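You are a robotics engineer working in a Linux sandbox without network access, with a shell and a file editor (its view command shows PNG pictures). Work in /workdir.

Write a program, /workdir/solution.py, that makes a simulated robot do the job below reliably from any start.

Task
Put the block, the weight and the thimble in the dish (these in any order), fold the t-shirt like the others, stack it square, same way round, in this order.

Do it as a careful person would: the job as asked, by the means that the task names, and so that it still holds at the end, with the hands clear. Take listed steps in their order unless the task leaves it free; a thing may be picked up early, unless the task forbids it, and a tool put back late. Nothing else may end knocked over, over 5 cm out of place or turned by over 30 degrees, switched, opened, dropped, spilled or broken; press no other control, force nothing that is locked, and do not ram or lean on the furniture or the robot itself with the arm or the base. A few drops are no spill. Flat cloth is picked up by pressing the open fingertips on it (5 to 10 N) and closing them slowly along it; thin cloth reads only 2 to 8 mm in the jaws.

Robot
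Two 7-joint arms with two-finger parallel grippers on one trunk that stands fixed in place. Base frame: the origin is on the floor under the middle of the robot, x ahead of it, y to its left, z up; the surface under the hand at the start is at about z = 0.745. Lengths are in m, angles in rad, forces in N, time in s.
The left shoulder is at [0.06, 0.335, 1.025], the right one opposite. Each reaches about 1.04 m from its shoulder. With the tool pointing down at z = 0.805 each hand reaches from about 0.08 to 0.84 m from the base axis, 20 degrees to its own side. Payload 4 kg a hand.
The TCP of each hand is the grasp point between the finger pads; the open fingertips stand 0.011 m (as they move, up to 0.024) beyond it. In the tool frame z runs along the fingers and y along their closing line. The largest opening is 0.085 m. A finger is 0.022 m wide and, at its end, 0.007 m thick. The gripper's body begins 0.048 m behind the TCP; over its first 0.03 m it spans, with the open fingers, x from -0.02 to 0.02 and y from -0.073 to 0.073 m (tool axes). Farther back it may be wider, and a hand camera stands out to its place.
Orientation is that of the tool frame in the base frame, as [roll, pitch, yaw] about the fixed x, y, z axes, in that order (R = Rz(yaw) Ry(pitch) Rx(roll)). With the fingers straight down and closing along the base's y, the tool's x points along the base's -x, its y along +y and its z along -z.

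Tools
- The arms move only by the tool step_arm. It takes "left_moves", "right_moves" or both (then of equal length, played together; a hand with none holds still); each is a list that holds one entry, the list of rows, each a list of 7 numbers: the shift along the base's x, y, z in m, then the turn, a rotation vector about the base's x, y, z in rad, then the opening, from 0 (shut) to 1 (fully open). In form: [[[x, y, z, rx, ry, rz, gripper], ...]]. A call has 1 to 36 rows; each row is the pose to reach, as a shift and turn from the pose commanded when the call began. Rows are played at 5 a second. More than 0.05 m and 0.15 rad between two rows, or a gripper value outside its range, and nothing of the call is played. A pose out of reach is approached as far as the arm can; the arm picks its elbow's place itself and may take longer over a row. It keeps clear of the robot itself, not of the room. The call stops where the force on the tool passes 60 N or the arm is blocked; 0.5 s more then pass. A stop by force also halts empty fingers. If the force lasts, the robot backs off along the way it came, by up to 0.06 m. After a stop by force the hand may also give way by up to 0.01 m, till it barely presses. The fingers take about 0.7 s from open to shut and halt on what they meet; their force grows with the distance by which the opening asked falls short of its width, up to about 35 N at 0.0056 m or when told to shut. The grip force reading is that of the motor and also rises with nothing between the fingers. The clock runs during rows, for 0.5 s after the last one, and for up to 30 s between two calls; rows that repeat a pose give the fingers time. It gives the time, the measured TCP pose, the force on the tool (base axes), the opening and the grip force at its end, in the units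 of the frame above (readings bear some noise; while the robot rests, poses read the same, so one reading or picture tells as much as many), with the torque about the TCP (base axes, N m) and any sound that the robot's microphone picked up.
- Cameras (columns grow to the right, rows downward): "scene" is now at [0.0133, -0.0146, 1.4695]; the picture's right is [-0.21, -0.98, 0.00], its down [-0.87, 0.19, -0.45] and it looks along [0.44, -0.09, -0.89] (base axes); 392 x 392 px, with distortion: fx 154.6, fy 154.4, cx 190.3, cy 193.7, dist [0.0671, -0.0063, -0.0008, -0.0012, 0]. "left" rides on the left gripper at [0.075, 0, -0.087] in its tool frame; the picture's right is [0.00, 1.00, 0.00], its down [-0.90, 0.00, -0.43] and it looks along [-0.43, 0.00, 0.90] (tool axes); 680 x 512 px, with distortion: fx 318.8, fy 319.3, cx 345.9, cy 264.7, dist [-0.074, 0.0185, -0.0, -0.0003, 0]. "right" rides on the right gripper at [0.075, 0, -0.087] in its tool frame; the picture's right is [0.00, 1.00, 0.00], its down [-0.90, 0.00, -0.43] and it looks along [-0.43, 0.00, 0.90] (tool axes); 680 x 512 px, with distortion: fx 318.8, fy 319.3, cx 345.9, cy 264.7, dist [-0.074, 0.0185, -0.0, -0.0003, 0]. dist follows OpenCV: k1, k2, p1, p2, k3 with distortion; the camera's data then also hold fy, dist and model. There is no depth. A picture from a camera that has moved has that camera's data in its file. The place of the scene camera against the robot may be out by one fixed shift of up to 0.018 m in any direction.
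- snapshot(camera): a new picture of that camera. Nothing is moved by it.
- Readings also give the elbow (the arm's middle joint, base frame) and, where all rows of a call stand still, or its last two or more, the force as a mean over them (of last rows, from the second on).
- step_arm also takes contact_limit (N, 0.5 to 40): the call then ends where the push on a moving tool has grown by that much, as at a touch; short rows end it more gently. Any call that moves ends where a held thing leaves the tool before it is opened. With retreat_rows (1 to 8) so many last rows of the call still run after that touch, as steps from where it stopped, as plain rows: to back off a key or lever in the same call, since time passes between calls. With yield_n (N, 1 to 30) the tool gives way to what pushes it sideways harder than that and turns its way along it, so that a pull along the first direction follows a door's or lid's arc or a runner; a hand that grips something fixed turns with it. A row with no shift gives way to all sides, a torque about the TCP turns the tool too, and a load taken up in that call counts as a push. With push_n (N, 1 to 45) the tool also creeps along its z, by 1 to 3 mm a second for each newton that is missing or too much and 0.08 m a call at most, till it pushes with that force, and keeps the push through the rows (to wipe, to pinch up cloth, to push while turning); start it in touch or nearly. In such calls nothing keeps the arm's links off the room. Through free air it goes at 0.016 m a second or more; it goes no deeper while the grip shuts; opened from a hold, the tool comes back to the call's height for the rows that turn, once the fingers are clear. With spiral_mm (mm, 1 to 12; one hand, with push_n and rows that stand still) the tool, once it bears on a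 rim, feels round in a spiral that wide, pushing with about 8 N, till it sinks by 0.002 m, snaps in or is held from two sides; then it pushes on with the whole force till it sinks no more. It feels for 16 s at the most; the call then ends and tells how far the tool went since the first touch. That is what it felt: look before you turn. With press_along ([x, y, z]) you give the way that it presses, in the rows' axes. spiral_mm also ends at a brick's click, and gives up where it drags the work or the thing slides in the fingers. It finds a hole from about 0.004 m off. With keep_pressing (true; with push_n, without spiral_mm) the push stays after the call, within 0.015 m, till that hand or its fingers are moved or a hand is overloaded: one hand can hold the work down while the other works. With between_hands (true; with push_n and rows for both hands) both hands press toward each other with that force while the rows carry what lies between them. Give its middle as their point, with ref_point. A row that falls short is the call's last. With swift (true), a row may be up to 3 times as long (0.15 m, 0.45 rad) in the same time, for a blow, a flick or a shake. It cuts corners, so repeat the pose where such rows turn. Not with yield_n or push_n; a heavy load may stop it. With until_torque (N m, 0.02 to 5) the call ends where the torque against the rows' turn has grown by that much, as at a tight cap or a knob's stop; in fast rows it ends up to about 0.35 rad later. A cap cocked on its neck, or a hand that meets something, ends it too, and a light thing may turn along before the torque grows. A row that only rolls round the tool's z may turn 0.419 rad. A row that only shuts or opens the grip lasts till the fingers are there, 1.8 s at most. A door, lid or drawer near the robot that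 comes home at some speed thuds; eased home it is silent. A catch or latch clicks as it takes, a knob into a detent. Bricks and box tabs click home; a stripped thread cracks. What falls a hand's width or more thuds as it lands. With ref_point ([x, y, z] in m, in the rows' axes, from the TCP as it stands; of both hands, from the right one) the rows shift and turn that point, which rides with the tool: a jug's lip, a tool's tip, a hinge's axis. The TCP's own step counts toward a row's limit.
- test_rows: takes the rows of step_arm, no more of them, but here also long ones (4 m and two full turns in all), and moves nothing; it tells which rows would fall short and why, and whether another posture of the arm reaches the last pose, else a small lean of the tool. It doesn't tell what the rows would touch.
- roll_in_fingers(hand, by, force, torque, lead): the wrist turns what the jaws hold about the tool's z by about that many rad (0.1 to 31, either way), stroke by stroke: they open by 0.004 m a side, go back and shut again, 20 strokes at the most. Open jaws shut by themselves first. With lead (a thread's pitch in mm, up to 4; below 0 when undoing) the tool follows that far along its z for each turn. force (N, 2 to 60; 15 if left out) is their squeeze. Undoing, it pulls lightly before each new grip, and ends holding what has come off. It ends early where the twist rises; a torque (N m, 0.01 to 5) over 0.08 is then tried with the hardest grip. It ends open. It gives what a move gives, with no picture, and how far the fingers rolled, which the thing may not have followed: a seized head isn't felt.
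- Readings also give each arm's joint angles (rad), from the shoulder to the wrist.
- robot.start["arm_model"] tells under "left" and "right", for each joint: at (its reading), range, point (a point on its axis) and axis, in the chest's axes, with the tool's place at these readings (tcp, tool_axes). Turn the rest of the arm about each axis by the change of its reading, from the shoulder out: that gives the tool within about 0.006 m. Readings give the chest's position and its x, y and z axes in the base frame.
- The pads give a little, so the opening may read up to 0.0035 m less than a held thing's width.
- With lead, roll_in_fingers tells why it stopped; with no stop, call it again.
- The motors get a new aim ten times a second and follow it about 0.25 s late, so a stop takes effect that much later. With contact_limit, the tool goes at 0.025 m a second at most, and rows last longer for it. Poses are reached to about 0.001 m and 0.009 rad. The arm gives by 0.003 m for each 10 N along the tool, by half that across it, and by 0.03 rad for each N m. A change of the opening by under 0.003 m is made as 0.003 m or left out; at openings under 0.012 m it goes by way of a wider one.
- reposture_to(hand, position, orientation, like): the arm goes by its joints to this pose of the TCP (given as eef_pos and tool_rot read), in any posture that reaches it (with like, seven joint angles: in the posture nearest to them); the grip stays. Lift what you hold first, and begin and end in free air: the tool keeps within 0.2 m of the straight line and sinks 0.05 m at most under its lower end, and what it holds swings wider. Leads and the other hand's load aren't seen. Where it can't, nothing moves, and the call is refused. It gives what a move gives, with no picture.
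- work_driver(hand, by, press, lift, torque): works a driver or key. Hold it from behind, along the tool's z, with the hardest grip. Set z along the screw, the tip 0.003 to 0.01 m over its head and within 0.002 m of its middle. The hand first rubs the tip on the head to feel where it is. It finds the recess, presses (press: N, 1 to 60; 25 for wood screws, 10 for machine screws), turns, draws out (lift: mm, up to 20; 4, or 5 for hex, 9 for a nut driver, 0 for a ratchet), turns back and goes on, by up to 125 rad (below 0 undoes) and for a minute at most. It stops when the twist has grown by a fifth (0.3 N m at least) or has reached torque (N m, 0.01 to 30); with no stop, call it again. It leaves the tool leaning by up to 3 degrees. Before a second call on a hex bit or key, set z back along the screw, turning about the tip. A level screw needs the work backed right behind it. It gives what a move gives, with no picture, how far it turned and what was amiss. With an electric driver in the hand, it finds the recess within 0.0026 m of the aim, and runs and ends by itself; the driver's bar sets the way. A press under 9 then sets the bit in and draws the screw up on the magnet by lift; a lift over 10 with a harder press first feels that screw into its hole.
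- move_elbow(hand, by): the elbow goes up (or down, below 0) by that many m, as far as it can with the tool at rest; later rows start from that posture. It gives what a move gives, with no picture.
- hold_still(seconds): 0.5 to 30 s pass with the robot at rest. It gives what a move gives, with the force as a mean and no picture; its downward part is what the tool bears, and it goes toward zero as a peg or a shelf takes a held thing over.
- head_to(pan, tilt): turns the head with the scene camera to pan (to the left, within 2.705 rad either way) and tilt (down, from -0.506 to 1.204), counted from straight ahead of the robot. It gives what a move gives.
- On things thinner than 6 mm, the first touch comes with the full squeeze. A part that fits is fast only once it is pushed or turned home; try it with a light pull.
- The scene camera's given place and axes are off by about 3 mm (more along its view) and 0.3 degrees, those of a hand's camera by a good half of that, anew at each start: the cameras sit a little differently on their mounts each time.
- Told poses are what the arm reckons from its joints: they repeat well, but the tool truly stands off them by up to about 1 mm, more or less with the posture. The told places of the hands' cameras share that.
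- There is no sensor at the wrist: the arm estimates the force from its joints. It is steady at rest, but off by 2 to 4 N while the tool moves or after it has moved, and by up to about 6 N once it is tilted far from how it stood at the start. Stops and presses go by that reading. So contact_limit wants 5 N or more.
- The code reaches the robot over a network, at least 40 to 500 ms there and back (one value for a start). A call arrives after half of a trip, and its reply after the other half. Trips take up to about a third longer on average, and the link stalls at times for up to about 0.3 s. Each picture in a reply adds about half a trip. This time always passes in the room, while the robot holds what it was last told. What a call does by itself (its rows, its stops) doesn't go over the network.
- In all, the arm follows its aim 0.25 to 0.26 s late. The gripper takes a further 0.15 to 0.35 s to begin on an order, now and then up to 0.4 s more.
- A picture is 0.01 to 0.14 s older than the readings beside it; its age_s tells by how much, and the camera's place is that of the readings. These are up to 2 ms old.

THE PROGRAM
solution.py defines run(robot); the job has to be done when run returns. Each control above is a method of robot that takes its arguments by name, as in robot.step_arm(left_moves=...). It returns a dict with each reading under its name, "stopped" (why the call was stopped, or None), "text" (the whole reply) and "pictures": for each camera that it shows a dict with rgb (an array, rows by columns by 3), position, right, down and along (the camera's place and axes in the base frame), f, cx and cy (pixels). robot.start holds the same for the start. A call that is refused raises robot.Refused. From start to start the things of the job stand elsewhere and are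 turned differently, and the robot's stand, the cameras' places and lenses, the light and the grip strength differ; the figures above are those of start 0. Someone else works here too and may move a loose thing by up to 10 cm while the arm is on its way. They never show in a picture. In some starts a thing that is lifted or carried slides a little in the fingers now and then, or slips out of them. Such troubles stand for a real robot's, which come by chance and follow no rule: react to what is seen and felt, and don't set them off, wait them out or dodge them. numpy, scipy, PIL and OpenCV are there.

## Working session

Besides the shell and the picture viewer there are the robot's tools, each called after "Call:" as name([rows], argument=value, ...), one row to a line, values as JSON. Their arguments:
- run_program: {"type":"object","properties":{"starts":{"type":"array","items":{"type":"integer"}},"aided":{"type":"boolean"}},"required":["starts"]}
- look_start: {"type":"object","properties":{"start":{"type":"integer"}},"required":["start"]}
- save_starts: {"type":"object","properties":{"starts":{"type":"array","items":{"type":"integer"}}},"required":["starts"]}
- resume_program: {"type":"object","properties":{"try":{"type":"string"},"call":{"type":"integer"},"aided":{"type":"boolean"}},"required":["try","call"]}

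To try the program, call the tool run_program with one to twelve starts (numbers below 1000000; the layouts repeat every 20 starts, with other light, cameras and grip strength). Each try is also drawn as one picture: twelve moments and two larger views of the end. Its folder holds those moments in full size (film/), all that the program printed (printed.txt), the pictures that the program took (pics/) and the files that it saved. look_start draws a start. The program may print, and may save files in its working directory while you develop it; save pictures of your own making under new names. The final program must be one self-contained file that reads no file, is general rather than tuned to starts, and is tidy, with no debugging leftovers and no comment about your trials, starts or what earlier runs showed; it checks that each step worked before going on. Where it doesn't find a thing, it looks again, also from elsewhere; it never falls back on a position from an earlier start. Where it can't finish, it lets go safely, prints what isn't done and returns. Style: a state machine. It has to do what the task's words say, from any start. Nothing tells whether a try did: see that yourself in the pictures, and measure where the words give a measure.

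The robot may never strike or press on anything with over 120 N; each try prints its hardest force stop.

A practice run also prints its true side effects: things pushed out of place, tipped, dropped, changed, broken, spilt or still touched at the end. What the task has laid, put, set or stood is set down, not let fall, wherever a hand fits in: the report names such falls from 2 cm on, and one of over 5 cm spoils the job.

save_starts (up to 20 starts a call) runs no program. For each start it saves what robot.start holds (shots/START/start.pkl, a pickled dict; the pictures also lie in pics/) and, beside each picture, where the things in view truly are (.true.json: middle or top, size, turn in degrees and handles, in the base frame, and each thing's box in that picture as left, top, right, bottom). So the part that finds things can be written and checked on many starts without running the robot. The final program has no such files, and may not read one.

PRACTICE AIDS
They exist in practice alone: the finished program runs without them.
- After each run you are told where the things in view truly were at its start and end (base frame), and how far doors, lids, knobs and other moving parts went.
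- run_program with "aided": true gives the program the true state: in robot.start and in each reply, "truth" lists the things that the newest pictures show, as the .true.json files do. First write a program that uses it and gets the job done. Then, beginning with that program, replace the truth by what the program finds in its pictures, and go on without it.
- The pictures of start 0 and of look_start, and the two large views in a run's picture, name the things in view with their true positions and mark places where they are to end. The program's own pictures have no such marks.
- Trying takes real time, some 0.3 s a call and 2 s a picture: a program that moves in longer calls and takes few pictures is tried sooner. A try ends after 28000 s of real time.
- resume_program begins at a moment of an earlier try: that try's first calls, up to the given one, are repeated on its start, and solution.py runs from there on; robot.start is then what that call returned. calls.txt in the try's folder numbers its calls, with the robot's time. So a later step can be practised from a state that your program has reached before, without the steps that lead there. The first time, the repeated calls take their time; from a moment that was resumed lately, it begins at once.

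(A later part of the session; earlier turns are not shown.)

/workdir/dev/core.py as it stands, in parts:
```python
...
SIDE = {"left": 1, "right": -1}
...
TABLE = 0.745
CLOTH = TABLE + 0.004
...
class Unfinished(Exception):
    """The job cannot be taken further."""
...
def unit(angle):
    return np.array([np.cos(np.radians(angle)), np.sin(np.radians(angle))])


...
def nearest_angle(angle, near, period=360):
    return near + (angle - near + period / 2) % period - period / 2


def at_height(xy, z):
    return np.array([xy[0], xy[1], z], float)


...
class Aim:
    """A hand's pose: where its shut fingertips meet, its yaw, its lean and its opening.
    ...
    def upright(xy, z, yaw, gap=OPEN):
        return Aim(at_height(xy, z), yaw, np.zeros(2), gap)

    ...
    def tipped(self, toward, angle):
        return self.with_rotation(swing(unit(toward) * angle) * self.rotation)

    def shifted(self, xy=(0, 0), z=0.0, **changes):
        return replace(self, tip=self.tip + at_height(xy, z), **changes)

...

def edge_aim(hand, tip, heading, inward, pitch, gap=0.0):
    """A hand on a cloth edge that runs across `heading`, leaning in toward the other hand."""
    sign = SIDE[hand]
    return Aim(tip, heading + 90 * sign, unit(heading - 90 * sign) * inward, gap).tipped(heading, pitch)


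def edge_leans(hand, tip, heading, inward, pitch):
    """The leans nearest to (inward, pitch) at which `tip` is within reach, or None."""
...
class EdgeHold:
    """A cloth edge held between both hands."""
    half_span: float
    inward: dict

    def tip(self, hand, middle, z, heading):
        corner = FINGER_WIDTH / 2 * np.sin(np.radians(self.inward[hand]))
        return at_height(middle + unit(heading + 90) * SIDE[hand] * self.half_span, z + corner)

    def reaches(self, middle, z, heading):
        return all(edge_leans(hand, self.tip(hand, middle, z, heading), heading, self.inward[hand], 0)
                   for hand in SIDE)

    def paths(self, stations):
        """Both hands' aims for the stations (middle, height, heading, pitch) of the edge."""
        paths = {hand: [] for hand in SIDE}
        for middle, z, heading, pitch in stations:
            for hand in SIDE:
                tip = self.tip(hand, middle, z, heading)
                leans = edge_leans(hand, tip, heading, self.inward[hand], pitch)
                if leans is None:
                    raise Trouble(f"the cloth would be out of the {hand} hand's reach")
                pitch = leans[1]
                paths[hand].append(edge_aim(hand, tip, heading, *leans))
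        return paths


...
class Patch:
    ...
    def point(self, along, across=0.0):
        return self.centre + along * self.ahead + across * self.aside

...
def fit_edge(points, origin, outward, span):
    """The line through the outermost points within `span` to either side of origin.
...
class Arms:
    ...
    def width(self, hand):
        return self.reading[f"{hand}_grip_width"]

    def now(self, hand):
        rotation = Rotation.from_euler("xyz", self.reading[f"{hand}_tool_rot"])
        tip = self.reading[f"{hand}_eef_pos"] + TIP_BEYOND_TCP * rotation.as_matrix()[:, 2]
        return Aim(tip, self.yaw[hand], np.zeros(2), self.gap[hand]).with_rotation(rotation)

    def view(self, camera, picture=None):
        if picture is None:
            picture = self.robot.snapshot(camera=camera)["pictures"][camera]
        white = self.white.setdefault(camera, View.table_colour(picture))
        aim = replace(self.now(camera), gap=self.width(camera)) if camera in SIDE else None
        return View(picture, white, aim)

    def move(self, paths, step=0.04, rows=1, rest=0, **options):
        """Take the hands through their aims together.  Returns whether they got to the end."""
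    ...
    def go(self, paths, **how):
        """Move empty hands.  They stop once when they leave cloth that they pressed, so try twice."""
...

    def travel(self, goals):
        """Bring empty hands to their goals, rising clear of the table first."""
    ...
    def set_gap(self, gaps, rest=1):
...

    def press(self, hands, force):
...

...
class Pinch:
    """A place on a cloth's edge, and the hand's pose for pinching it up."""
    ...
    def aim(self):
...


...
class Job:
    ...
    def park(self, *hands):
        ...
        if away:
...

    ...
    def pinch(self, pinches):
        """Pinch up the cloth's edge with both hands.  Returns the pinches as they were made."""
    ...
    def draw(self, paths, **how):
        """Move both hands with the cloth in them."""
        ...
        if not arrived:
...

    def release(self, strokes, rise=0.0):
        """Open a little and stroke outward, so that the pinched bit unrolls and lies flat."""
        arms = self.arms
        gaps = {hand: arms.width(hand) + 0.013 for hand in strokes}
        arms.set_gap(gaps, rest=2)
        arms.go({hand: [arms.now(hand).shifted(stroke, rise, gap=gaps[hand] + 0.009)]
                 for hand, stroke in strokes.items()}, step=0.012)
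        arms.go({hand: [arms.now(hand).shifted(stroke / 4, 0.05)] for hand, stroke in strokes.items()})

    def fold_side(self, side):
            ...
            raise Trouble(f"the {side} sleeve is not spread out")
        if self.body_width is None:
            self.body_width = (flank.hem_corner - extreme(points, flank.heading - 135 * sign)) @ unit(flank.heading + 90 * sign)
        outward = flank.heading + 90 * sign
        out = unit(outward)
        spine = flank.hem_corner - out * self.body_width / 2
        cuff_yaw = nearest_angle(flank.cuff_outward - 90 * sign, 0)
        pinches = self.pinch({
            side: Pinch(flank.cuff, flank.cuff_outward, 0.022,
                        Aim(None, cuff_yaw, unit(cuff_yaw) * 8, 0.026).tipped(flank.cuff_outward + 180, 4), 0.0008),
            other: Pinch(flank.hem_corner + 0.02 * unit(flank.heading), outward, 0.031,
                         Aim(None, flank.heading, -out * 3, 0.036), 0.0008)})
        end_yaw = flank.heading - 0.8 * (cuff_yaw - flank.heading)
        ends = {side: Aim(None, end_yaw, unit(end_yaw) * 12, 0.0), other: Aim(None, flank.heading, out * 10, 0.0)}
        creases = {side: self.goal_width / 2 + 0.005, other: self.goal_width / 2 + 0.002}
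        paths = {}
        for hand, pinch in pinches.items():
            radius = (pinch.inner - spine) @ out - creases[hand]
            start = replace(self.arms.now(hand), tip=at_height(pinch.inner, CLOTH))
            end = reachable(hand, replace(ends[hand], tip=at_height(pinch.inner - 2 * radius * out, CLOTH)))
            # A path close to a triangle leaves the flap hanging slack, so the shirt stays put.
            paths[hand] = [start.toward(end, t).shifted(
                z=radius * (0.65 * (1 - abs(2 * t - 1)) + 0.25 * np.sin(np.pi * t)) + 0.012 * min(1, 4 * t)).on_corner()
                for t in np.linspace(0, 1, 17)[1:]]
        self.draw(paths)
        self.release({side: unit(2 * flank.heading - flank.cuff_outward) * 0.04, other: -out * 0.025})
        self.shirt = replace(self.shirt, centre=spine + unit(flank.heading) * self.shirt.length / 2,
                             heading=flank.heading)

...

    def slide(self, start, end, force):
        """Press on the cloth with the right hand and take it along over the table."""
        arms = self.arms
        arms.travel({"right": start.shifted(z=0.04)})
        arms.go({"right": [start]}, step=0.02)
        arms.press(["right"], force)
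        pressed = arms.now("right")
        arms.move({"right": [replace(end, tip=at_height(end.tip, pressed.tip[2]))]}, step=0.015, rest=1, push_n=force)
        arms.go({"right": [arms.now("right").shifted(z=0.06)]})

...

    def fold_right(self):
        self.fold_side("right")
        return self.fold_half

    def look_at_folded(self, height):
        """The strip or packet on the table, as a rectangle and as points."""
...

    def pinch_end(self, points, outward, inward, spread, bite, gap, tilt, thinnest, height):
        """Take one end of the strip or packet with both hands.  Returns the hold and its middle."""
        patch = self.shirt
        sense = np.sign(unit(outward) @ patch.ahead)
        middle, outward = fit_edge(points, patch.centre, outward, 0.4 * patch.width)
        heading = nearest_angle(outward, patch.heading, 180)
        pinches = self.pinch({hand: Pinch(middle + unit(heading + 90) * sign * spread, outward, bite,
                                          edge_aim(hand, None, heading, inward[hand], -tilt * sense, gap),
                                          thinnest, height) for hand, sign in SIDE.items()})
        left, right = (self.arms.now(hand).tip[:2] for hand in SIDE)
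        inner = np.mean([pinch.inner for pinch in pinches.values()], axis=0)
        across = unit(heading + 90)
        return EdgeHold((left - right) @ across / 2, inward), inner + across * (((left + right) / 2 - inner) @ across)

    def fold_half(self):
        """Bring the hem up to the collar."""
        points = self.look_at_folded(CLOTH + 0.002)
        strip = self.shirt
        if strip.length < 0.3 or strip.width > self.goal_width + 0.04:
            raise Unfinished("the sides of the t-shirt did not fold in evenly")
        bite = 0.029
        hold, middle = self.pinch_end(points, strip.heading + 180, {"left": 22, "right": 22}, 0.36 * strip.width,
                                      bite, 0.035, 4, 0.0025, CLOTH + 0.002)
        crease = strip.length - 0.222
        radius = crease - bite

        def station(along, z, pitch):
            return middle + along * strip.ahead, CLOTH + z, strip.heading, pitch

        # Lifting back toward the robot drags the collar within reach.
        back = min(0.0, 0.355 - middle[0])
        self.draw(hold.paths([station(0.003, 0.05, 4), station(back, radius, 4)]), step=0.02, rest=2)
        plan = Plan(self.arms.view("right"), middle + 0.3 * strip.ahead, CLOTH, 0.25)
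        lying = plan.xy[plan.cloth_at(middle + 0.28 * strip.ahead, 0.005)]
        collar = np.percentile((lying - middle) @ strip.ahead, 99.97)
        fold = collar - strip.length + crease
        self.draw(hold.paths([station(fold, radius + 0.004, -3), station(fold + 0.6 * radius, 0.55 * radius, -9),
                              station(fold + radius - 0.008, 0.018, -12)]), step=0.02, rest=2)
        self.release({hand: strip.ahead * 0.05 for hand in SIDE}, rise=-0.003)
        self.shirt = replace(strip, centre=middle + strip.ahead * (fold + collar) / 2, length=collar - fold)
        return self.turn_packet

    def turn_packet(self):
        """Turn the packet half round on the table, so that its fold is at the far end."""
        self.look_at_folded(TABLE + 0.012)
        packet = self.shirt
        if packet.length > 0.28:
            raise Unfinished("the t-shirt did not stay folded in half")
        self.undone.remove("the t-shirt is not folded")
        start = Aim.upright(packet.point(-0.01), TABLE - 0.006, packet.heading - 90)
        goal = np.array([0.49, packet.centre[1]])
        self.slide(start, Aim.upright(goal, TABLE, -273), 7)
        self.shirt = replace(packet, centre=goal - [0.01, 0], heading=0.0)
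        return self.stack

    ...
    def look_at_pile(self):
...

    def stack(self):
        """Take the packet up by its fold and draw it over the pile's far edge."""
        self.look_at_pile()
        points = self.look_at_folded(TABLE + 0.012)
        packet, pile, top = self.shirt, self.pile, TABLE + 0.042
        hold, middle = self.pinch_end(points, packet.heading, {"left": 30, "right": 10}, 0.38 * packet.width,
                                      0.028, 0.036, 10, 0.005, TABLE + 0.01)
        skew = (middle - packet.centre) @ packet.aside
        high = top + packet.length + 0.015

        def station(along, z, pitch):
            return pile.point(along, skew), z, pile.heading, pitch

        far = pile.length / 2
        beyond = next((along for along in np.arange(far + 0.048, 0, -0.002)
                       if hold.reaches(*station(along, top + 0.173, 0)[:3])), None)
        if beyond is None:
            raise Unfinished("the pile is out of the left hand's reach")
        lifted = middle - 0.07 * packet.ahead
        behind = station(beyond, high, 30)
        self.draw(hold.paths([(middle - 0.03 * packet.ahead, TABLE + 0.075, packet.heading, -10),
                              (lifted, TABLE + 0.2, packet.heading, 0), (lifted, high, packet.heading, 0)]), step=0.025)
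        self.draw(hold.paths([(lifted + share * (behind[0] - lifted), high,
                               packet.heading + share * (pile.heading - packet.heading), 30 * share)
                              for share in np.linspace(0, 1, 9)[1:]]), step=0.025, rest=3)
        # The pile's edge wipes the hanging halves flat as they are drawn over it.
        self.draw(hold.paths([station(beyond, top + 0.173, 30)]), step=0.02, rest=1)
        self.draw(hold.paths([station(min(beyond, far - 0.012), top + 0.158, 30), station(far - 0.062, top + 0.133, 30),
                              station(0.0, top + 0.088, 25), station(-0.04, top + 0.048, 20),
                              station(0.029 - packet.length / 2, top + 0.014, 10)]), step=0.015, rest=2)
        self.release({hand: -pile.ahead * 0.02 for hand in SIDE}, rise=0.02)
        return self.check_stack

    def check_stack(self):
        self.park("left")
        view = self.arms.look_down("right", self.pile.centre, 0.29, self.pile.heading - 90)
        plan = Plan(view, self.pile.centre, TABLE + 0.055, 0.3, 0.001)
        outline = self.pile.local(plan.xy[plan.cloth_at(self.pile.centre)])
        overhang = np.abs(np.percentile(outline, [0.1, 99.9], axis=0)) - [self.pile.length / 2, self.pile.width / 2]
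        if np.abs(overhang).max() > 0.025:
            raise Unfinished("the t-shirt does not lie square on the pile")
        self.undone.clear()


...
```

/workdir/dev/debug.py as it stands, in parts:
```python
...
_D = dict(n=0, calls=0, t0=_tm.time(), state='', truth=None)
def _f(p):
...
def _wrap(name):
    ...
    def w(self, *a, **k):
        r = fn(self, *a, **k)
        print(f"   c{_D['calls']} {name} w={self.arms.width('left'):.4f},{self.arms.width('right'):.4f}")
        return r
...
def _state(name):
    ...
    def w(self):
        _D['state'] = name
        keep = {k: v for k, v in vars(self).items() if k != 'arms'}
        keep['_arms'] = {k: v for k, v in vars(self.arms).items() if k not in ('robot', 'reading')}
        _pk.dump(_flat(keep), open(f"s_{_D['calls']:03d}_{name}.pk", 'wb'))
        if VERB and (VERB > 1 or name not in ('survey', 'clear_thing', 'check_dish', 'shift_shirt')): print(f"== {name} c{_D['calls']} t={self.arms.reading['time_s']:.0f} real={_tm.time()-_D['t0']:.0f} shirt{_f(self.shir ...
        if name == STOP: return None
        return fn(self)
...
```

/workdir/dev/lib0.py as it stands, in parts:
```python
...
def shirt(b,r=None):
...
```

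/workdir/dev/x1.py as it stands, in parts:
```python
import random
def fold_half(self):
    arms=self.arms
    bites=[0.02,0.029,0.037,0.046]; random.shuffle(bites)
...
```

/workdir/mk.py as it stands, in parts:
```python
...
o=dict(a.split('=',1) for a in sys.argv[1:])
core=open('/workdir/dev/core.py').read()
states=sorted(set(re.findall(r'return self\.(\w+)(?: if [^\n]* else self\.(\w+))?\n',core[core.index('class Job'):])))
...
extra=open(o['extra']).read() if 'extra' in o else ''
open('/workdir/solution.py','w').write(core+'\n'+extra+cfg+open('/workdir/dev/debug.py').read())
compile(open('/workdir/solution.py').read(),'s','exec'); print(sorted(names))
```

```bash
cd /workdir; python - <<'EOF'
s=open('dev/core.py').read()
def rep(a,b,n=1):
    global s
    assert s.count(a)>=1,a
    s=s.replace(a,b)
rep('''def edge_aim(hand, tip, heading, inward, pitch, gap=0.0):
    """A hand on a cloth edge that runs across `heading`, leaning in toward the other hand."""
    sign = SIDE[hand]
    return Aim(tip, heading + 90 * sign, unit(heading - 90 * sign) * inward, gap).tipped(heading, pitch)
''','''def edge_aim(hand, tip, heading, yaw, inward, pitch, gap=0.0):
    """A hand on a cloth edge that runs across `heading`, leaning in toward the other hand."""
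    return Aim(tip, heading + yaw, unit(heading - 90 * SIDE[hand]) * inward, gap).tipped(heading, pitch)
''')
rep('''    half_span: float
    inward: dict
''','''    half_span: float
    yaw: dict
    inward: dict
''')
rep("paths[hand].append(edge_aim(hand, tip, heading, *leans))","paths[hand].append(edge_aim(hand, tip, heading, self.yaw[hand], *leans))")
rep("                pitch = leans[1]\n","                pitch = min(leans[1], 60)\n")
rep('''        gaps = {hand: arms.width(hand) + 0.013 for hand in strokes}
        arms.set_gap(gaps, rest=2)
        arms.go({hand: [arms.now(hand).shifted(stroke, rise, gap=gaps[hand] + 0.009)]
''','''        gaps = {hand: max(0.013, arms.width(hand) + 0.008) for hand in strokes}
        arms.set_gap(gaps, rest=2)
        arms.go({hand: [arms.now(hand).shifted(stroke, rise, gap=gaps[hand] + 0.014)]
''')
rep('''Pinch(flank.cuff, flank.cuff_outward, 0.022,
                        Aim(None, cuff_yaw, unit(cuff_yaw) * 8, 0.026).tipped(flank.cuff_outward + 180, 4), 0.0008),''','''Pinch(flank.cuff, flank.cuff_outward, 0.04,
                        Aim(None, cuff_yaw, unit(cuff_yaw) * 8, 0.046).tipped(flank.cuff_outward + 180, 2.5), 0.0008),''')
rep("creases = {side: self.goal_width / 2 + 0.005, other: self.goal_width / 2 + 0.002}","creases = {side: self.goal_width / 2 + 0.009, other: self.goal_width / 2 - 0.001}")
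rep("self.release({side: unit(2 * flank.heading - flank.cuff_outward) * 0.04,","self.release({side: unit(2 * flank.heading - flank.cuff_outward) * 0.052,")
a=s.index("    def slide(self"); b=s.index("    def fold_right(self")
s=s[:a]+'''    def slide(self, paths, force):
        """Press on the cloth at the first aim of each path and take it along over the table."""
        arms = self.arms
        arms.travel({hand: path[0].shifted(z=0.04) for hand, path in paths.items()})
        arms.go({hand: path[:1] for hand, path in paths.items()}, step=0.02)
        arms.press(paths, force)
        arms.move({hand: [replace(aim, tip=at_height(aim.tip, arms.now(hand).tip[2])) for aim in path[1:]]
                   for hand, path in paths.items()}, step=0.015, rest=1, push_n=force)
        arms.go({hand: [arms.now(hand).shifted(z=0.06)] for hand in paths})

    def shift_shirt(self):
        """Slide the shirt to where both hands reach its hem and its other side well."""
        hem = self.shirt.point(-self.shirt.length / 2)
        room = self.dish.centre[1] - self.dish.width / 2 - hem[1] - self.goal_width / 2 - 0.025
        shift = np.array([max(0.0, 0.36 - hem[0]), np.clip(-0.07 - hem[1], 0.0, max(room, 0.0))])
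        if np.linalg.norm(shift) > 0.03:
            starts = {hand: Aim.upright(self.shirt.point(along, 0.0), TABLE - 0.007, self.shirt.heading + 90 * SIDE[hand])
                      for hand, along in (("left", -0.13), ("right", 0.105))}
            self.slide({hand: [start, start.shifted(shift)] for hand, start in starts.items()}, 5)
            self.shirt = replace(self.shirt, centre=self.shirt.centre + shift)
        return self.fold_right

'''+s[b:]
a=s.index("    def pinch_end(self"); b=s.index("    def fold_half(self")
s=s[:a]+'''    def pinch_end(self, points, outward, hold, bite, thickness, thinnest):
        """Take one end of the strip or packet with both hands.  Returns the hold as made, and its middle."""
        patch = self.shirt
        gap = bite + 0.008
        tilt = -np.sign(unit(outward) @ patch.ahead) * np.degrees(thickness / gap)
        middle, outward = fit_edge(points, patch.centre, outward, 0.4 * patch.width)
        heading = nearest_angle(outward, patch.heading, 180)
        across = unit(heading + 90)
        pinches = self.pinch({hand: Pinch(middle + across * sign * hold.half_span, outward, bite,
                                          edge_aim(hand, None, heading, hold.yaw[hand], hold.inward[hand], tilt, gap),
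                                          thinnest, CLOTH + thickness) for hand, sign in SIDE.items()})
        left, right = (self.arms.now(hand).tip[:2] for hand in SIDE)
        inner = np.mean([pinch.inner for pinch in pinches.values()], axis=0)
        return (replace(hold, half_span=(left - right) @ across / 2),
                inner + across * (((left + right) / 2 - inner) @ across))

'''+s[b:]
rep('''        bite = 0.029
        hold, middle = self.pinch_end(points, strip.heading + 180, {"left": 22, "right": 22}, 0.36 * strip.width,
                                      bite, 0.035, 4, 0.0025, CLOTH + 0.002)
''','''        bite = 0.046
        hold = EdgeHold(0.355 * strip.width, {"left": 90, "right": -90}, {"left": 22, "right": 22})
        hold, middle = self.pinch_end(points, strip.heading + 180, hold, bite, 0.003, 0.0035)
''')
rep("back = min(0.0, 0.355 - middle[0])","back = min(0.0, 0.37 - middle[0])")
rep("crease = strip.length - 0.222","crease = strip.length - 0.225")
rep("self.release({hand: strip.ahead * 0.05 for hand in SIDE}, rise=-0.003)","self.release({hand: strip.ahead * 0.065 for hand in SIDE}, rise=-0.003)")
rep('''        goal = np.array([0.49, packet.centre[1]])
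        self.slide(start, Aim.upright(goal, TABLE, -273), 7)
''','''        goal = np.array([0.5, min(packet.centre[1], self.dish.centre[1] - self.dish.width / 2 - 0.16)])
        clear = replace(start, tip=at_height((start.tip[0], goal[1]), TABLE))
        self.slide({"right": [start, clear, Aim.upright(goal, TABLE, -271)]}, 7)
''')
a=s.index("    def stack(self"); b=s.index("    def check_stack(self")
s=s[:a]+'''    def stack(self):
        """Take the packet up by its fold and draw it over the pile's far edge."""
        self.look_at_pile()
        points = self.look_at_folded(TABLE + 0.012)
        packet, pile, top = self.shirt, self.pile, TABLE + 0.042
        bite = P['bite']
        drop, far = packet.length - bite, pile.length / 2
        hold = EdgeHold(0.38 * packet.width, {"left": 90, "right": -270}, {"left": 30, "right": 0})
        beyond = next((along for along in np.arange(far + 0.048, 0, -0.002)
                       if hold.reaches(pile.point(along), top + drop, pile.heading)), None)
        if beyond is None:
            raise Unfinished("the pile is out of the left hand's reach")
        needed = edge_leans("left", hold.tip("left", pile.point(beyond), top + drop, pile.heading), pile.heading, 30, 30)[0]
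        hold = replace(hold, inward={"left": float(np.clip(needed, 30, 42)), "right": 0})
        hold, middle = self.pinch_end(points, packet.heading, hold, bite, 0.0063, 0.005)
        skew = (middle - packet.centre) @ packet.aside
        high = top + drop + 0.04

        def station(along, z, pitch):
            return pile.point(along, skew), top + z, pile.heading, pitch

        beyond = next(along for along in np.arange(far + 0.048, 0, -0.002) if hold.reaches(*station(along, drop, 0)[:3]))
        print('beyond', beyond, far, hold)
        lifted = middle - 0.06 * packet.ahead
        self.draw(hold.paths([(middle - 0.03 * packet.ahead, TABLE + 0.075, packet.heading, -10),
                              (lifted, TABLE + drop, packet.heading, 0), (lifted, high, packet.heading, 0)]), step=0.025)
        self.draw(hold.paths([(lifted + share * (pile.point(beyond, skew) - lifted), high,
                               packet.heading + share * (pile.heading - packet.heading), 30 * share)
                              for share in np.linspace(0, 1, 9)[1:]]), step=0.025, rest=3)
        self.arms.view("left")
        # The pile's edge wipes the hanging halves flat as they are drawn over it.
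        self.draw(hold.paths([station(beyond, drop - 0.022, 30)]), step=0.02, rest=1)
        end = bite - packet.length / 2
        self.draw(hold.paths([station(min(beyond, far - 0.012), drop - 0.037, 30), station(far - 0.062, drop - 0.062, 30),
                              station(end + 0.082, 0.085, 25), station(end + 0.042, 0.05, 20),
                              station(end, P['height'], 10)]), step=0.015, rest=2)
        self.arms.view("left")
        self.release({hand: -pile.ahead * (bite + 0.01) for hand in SIDE}, rise=0.024 - P['height'])
        return self.check_stack

'''+s[b:]
open('dev/core.py','w').write(s)
open('dev/x2.py','w').write('''import random
P=dict(bite=random.choice([0.036,0.046]),height=random.choice([0.018,0.028])); print(P)
''')
s=open('dev/debug.py').read()
s=s.replace("""        print(f"   c{_D['calls']} {name} w={self.arms.width('left'):.4f},{self.arms.width('right'):.4f}")""","""        R = self.arms.reading
        print(f" {name[0]}{self.arms.width('left')*1000:.1f},{self.arms.width('right')*1000:.1f}" + (f"(j3 {R['right_joint angles'][2]:.1f} ely {R['right_elbow'][1]:.2f})" if _D['state'] == 'stack' else ''), end='')""")
s=s.replace("""print(f"== {name} c{_D['calls']} t={self.arms.reading['time_s']:.0f} real={_tm.time()-_D['t0']:.0f} shirt{_f(self.shirt)}" """,'''print(f"\\n{name} c{_D['calls']} {_f(self.shirt) if name in ('turn_packet','stack','check_stack') else ''}" ''')
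s=s.replace(""" + f" j3={self.arms.reading['left_joint angles'][2]:.1f},{self.arms.reading['right_joint angles'][2]:.1f}" , flush=True)""",", end='', flush=True)")
open('dev/debug.py','w').write(s)
EOF
grep -n "print" dev/debug.py | cut -c1-220; ./mk.py extra=dev/x2.py
```

```text
5:np.set_printoptions(precision=3, suppress=True, linewidth=200)
17:            if r.get('stopped') and 'left the tool' not in r['stopped'] and ('changed by as' not in r['stopped'] or VERB > 1): print(f"   c{_D['calls']} stop: {r['stopped'][:70]}")
33:        print(f"   c{_D['calls']} ok={ok}", *(f"{h[0]} {self.now(h).tip} want {p[-1].tip} y{p[-1].yaw:.0f} l{p[-1].lean.round()} w{self.width(h):.4f} F{np.round(self.reading[h+'_contact_force'])} el{np.array(self.read
34:        if not ok and not self.reading['stopped'] and _D.setdefault('txt', 0) < 2: _D['txt'] += 1; print(self.reading['text'][-300:])
42:        print(f" {name[0]}{self.arms.width('left')*1000:.1f},{self.arms.width('right')*1000:.1f}" + (f"(j3 {R['right_joint angles'][2]:.1f} ely {R['right_elbow'][1]:.2f})" if _D['state'] == 'stack' else ''), end='')
54:        if VERB and (VERB > 1 or name not in ('survey', 'clear_thing', 'check_dish', 'shift_shirt')): print(f"\n{name} c{_D['calls']} {_f(self.shirt) if name in ('turn_packet','stack','check_stack') else ''}" + (f" di
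88:    print(f"end c{_D['calls']} real={_tm.time()-_D['t0']:.0f}")
['check_dish', 'check_stack', 'clear_thing', 'fold_half', 'fold_left', 'fold_right', 'shift_shirt', 'stack', 'survey', 'turn_packet']
```

```bash
cd /workdir; python - <<'EOF'
s=open('dev/core.py').read()
s=s.replace('''        if np.linalg.norm(shift) > 0.03:
            starts =''','''        if np.linalg.norm(shift) > 0.03:
            self.park("left")
            starts =''')
open('dev/core.py','w').write(s)
EOF
./mk.py extra=dev/x2.py
```

```text
['check_dish', 'check_stack', 'clear_thing', 'fold_half', 'fold_left', 'fold_right', 'shift_shirt', 'stack', 'survey', 'turn_packet']
```

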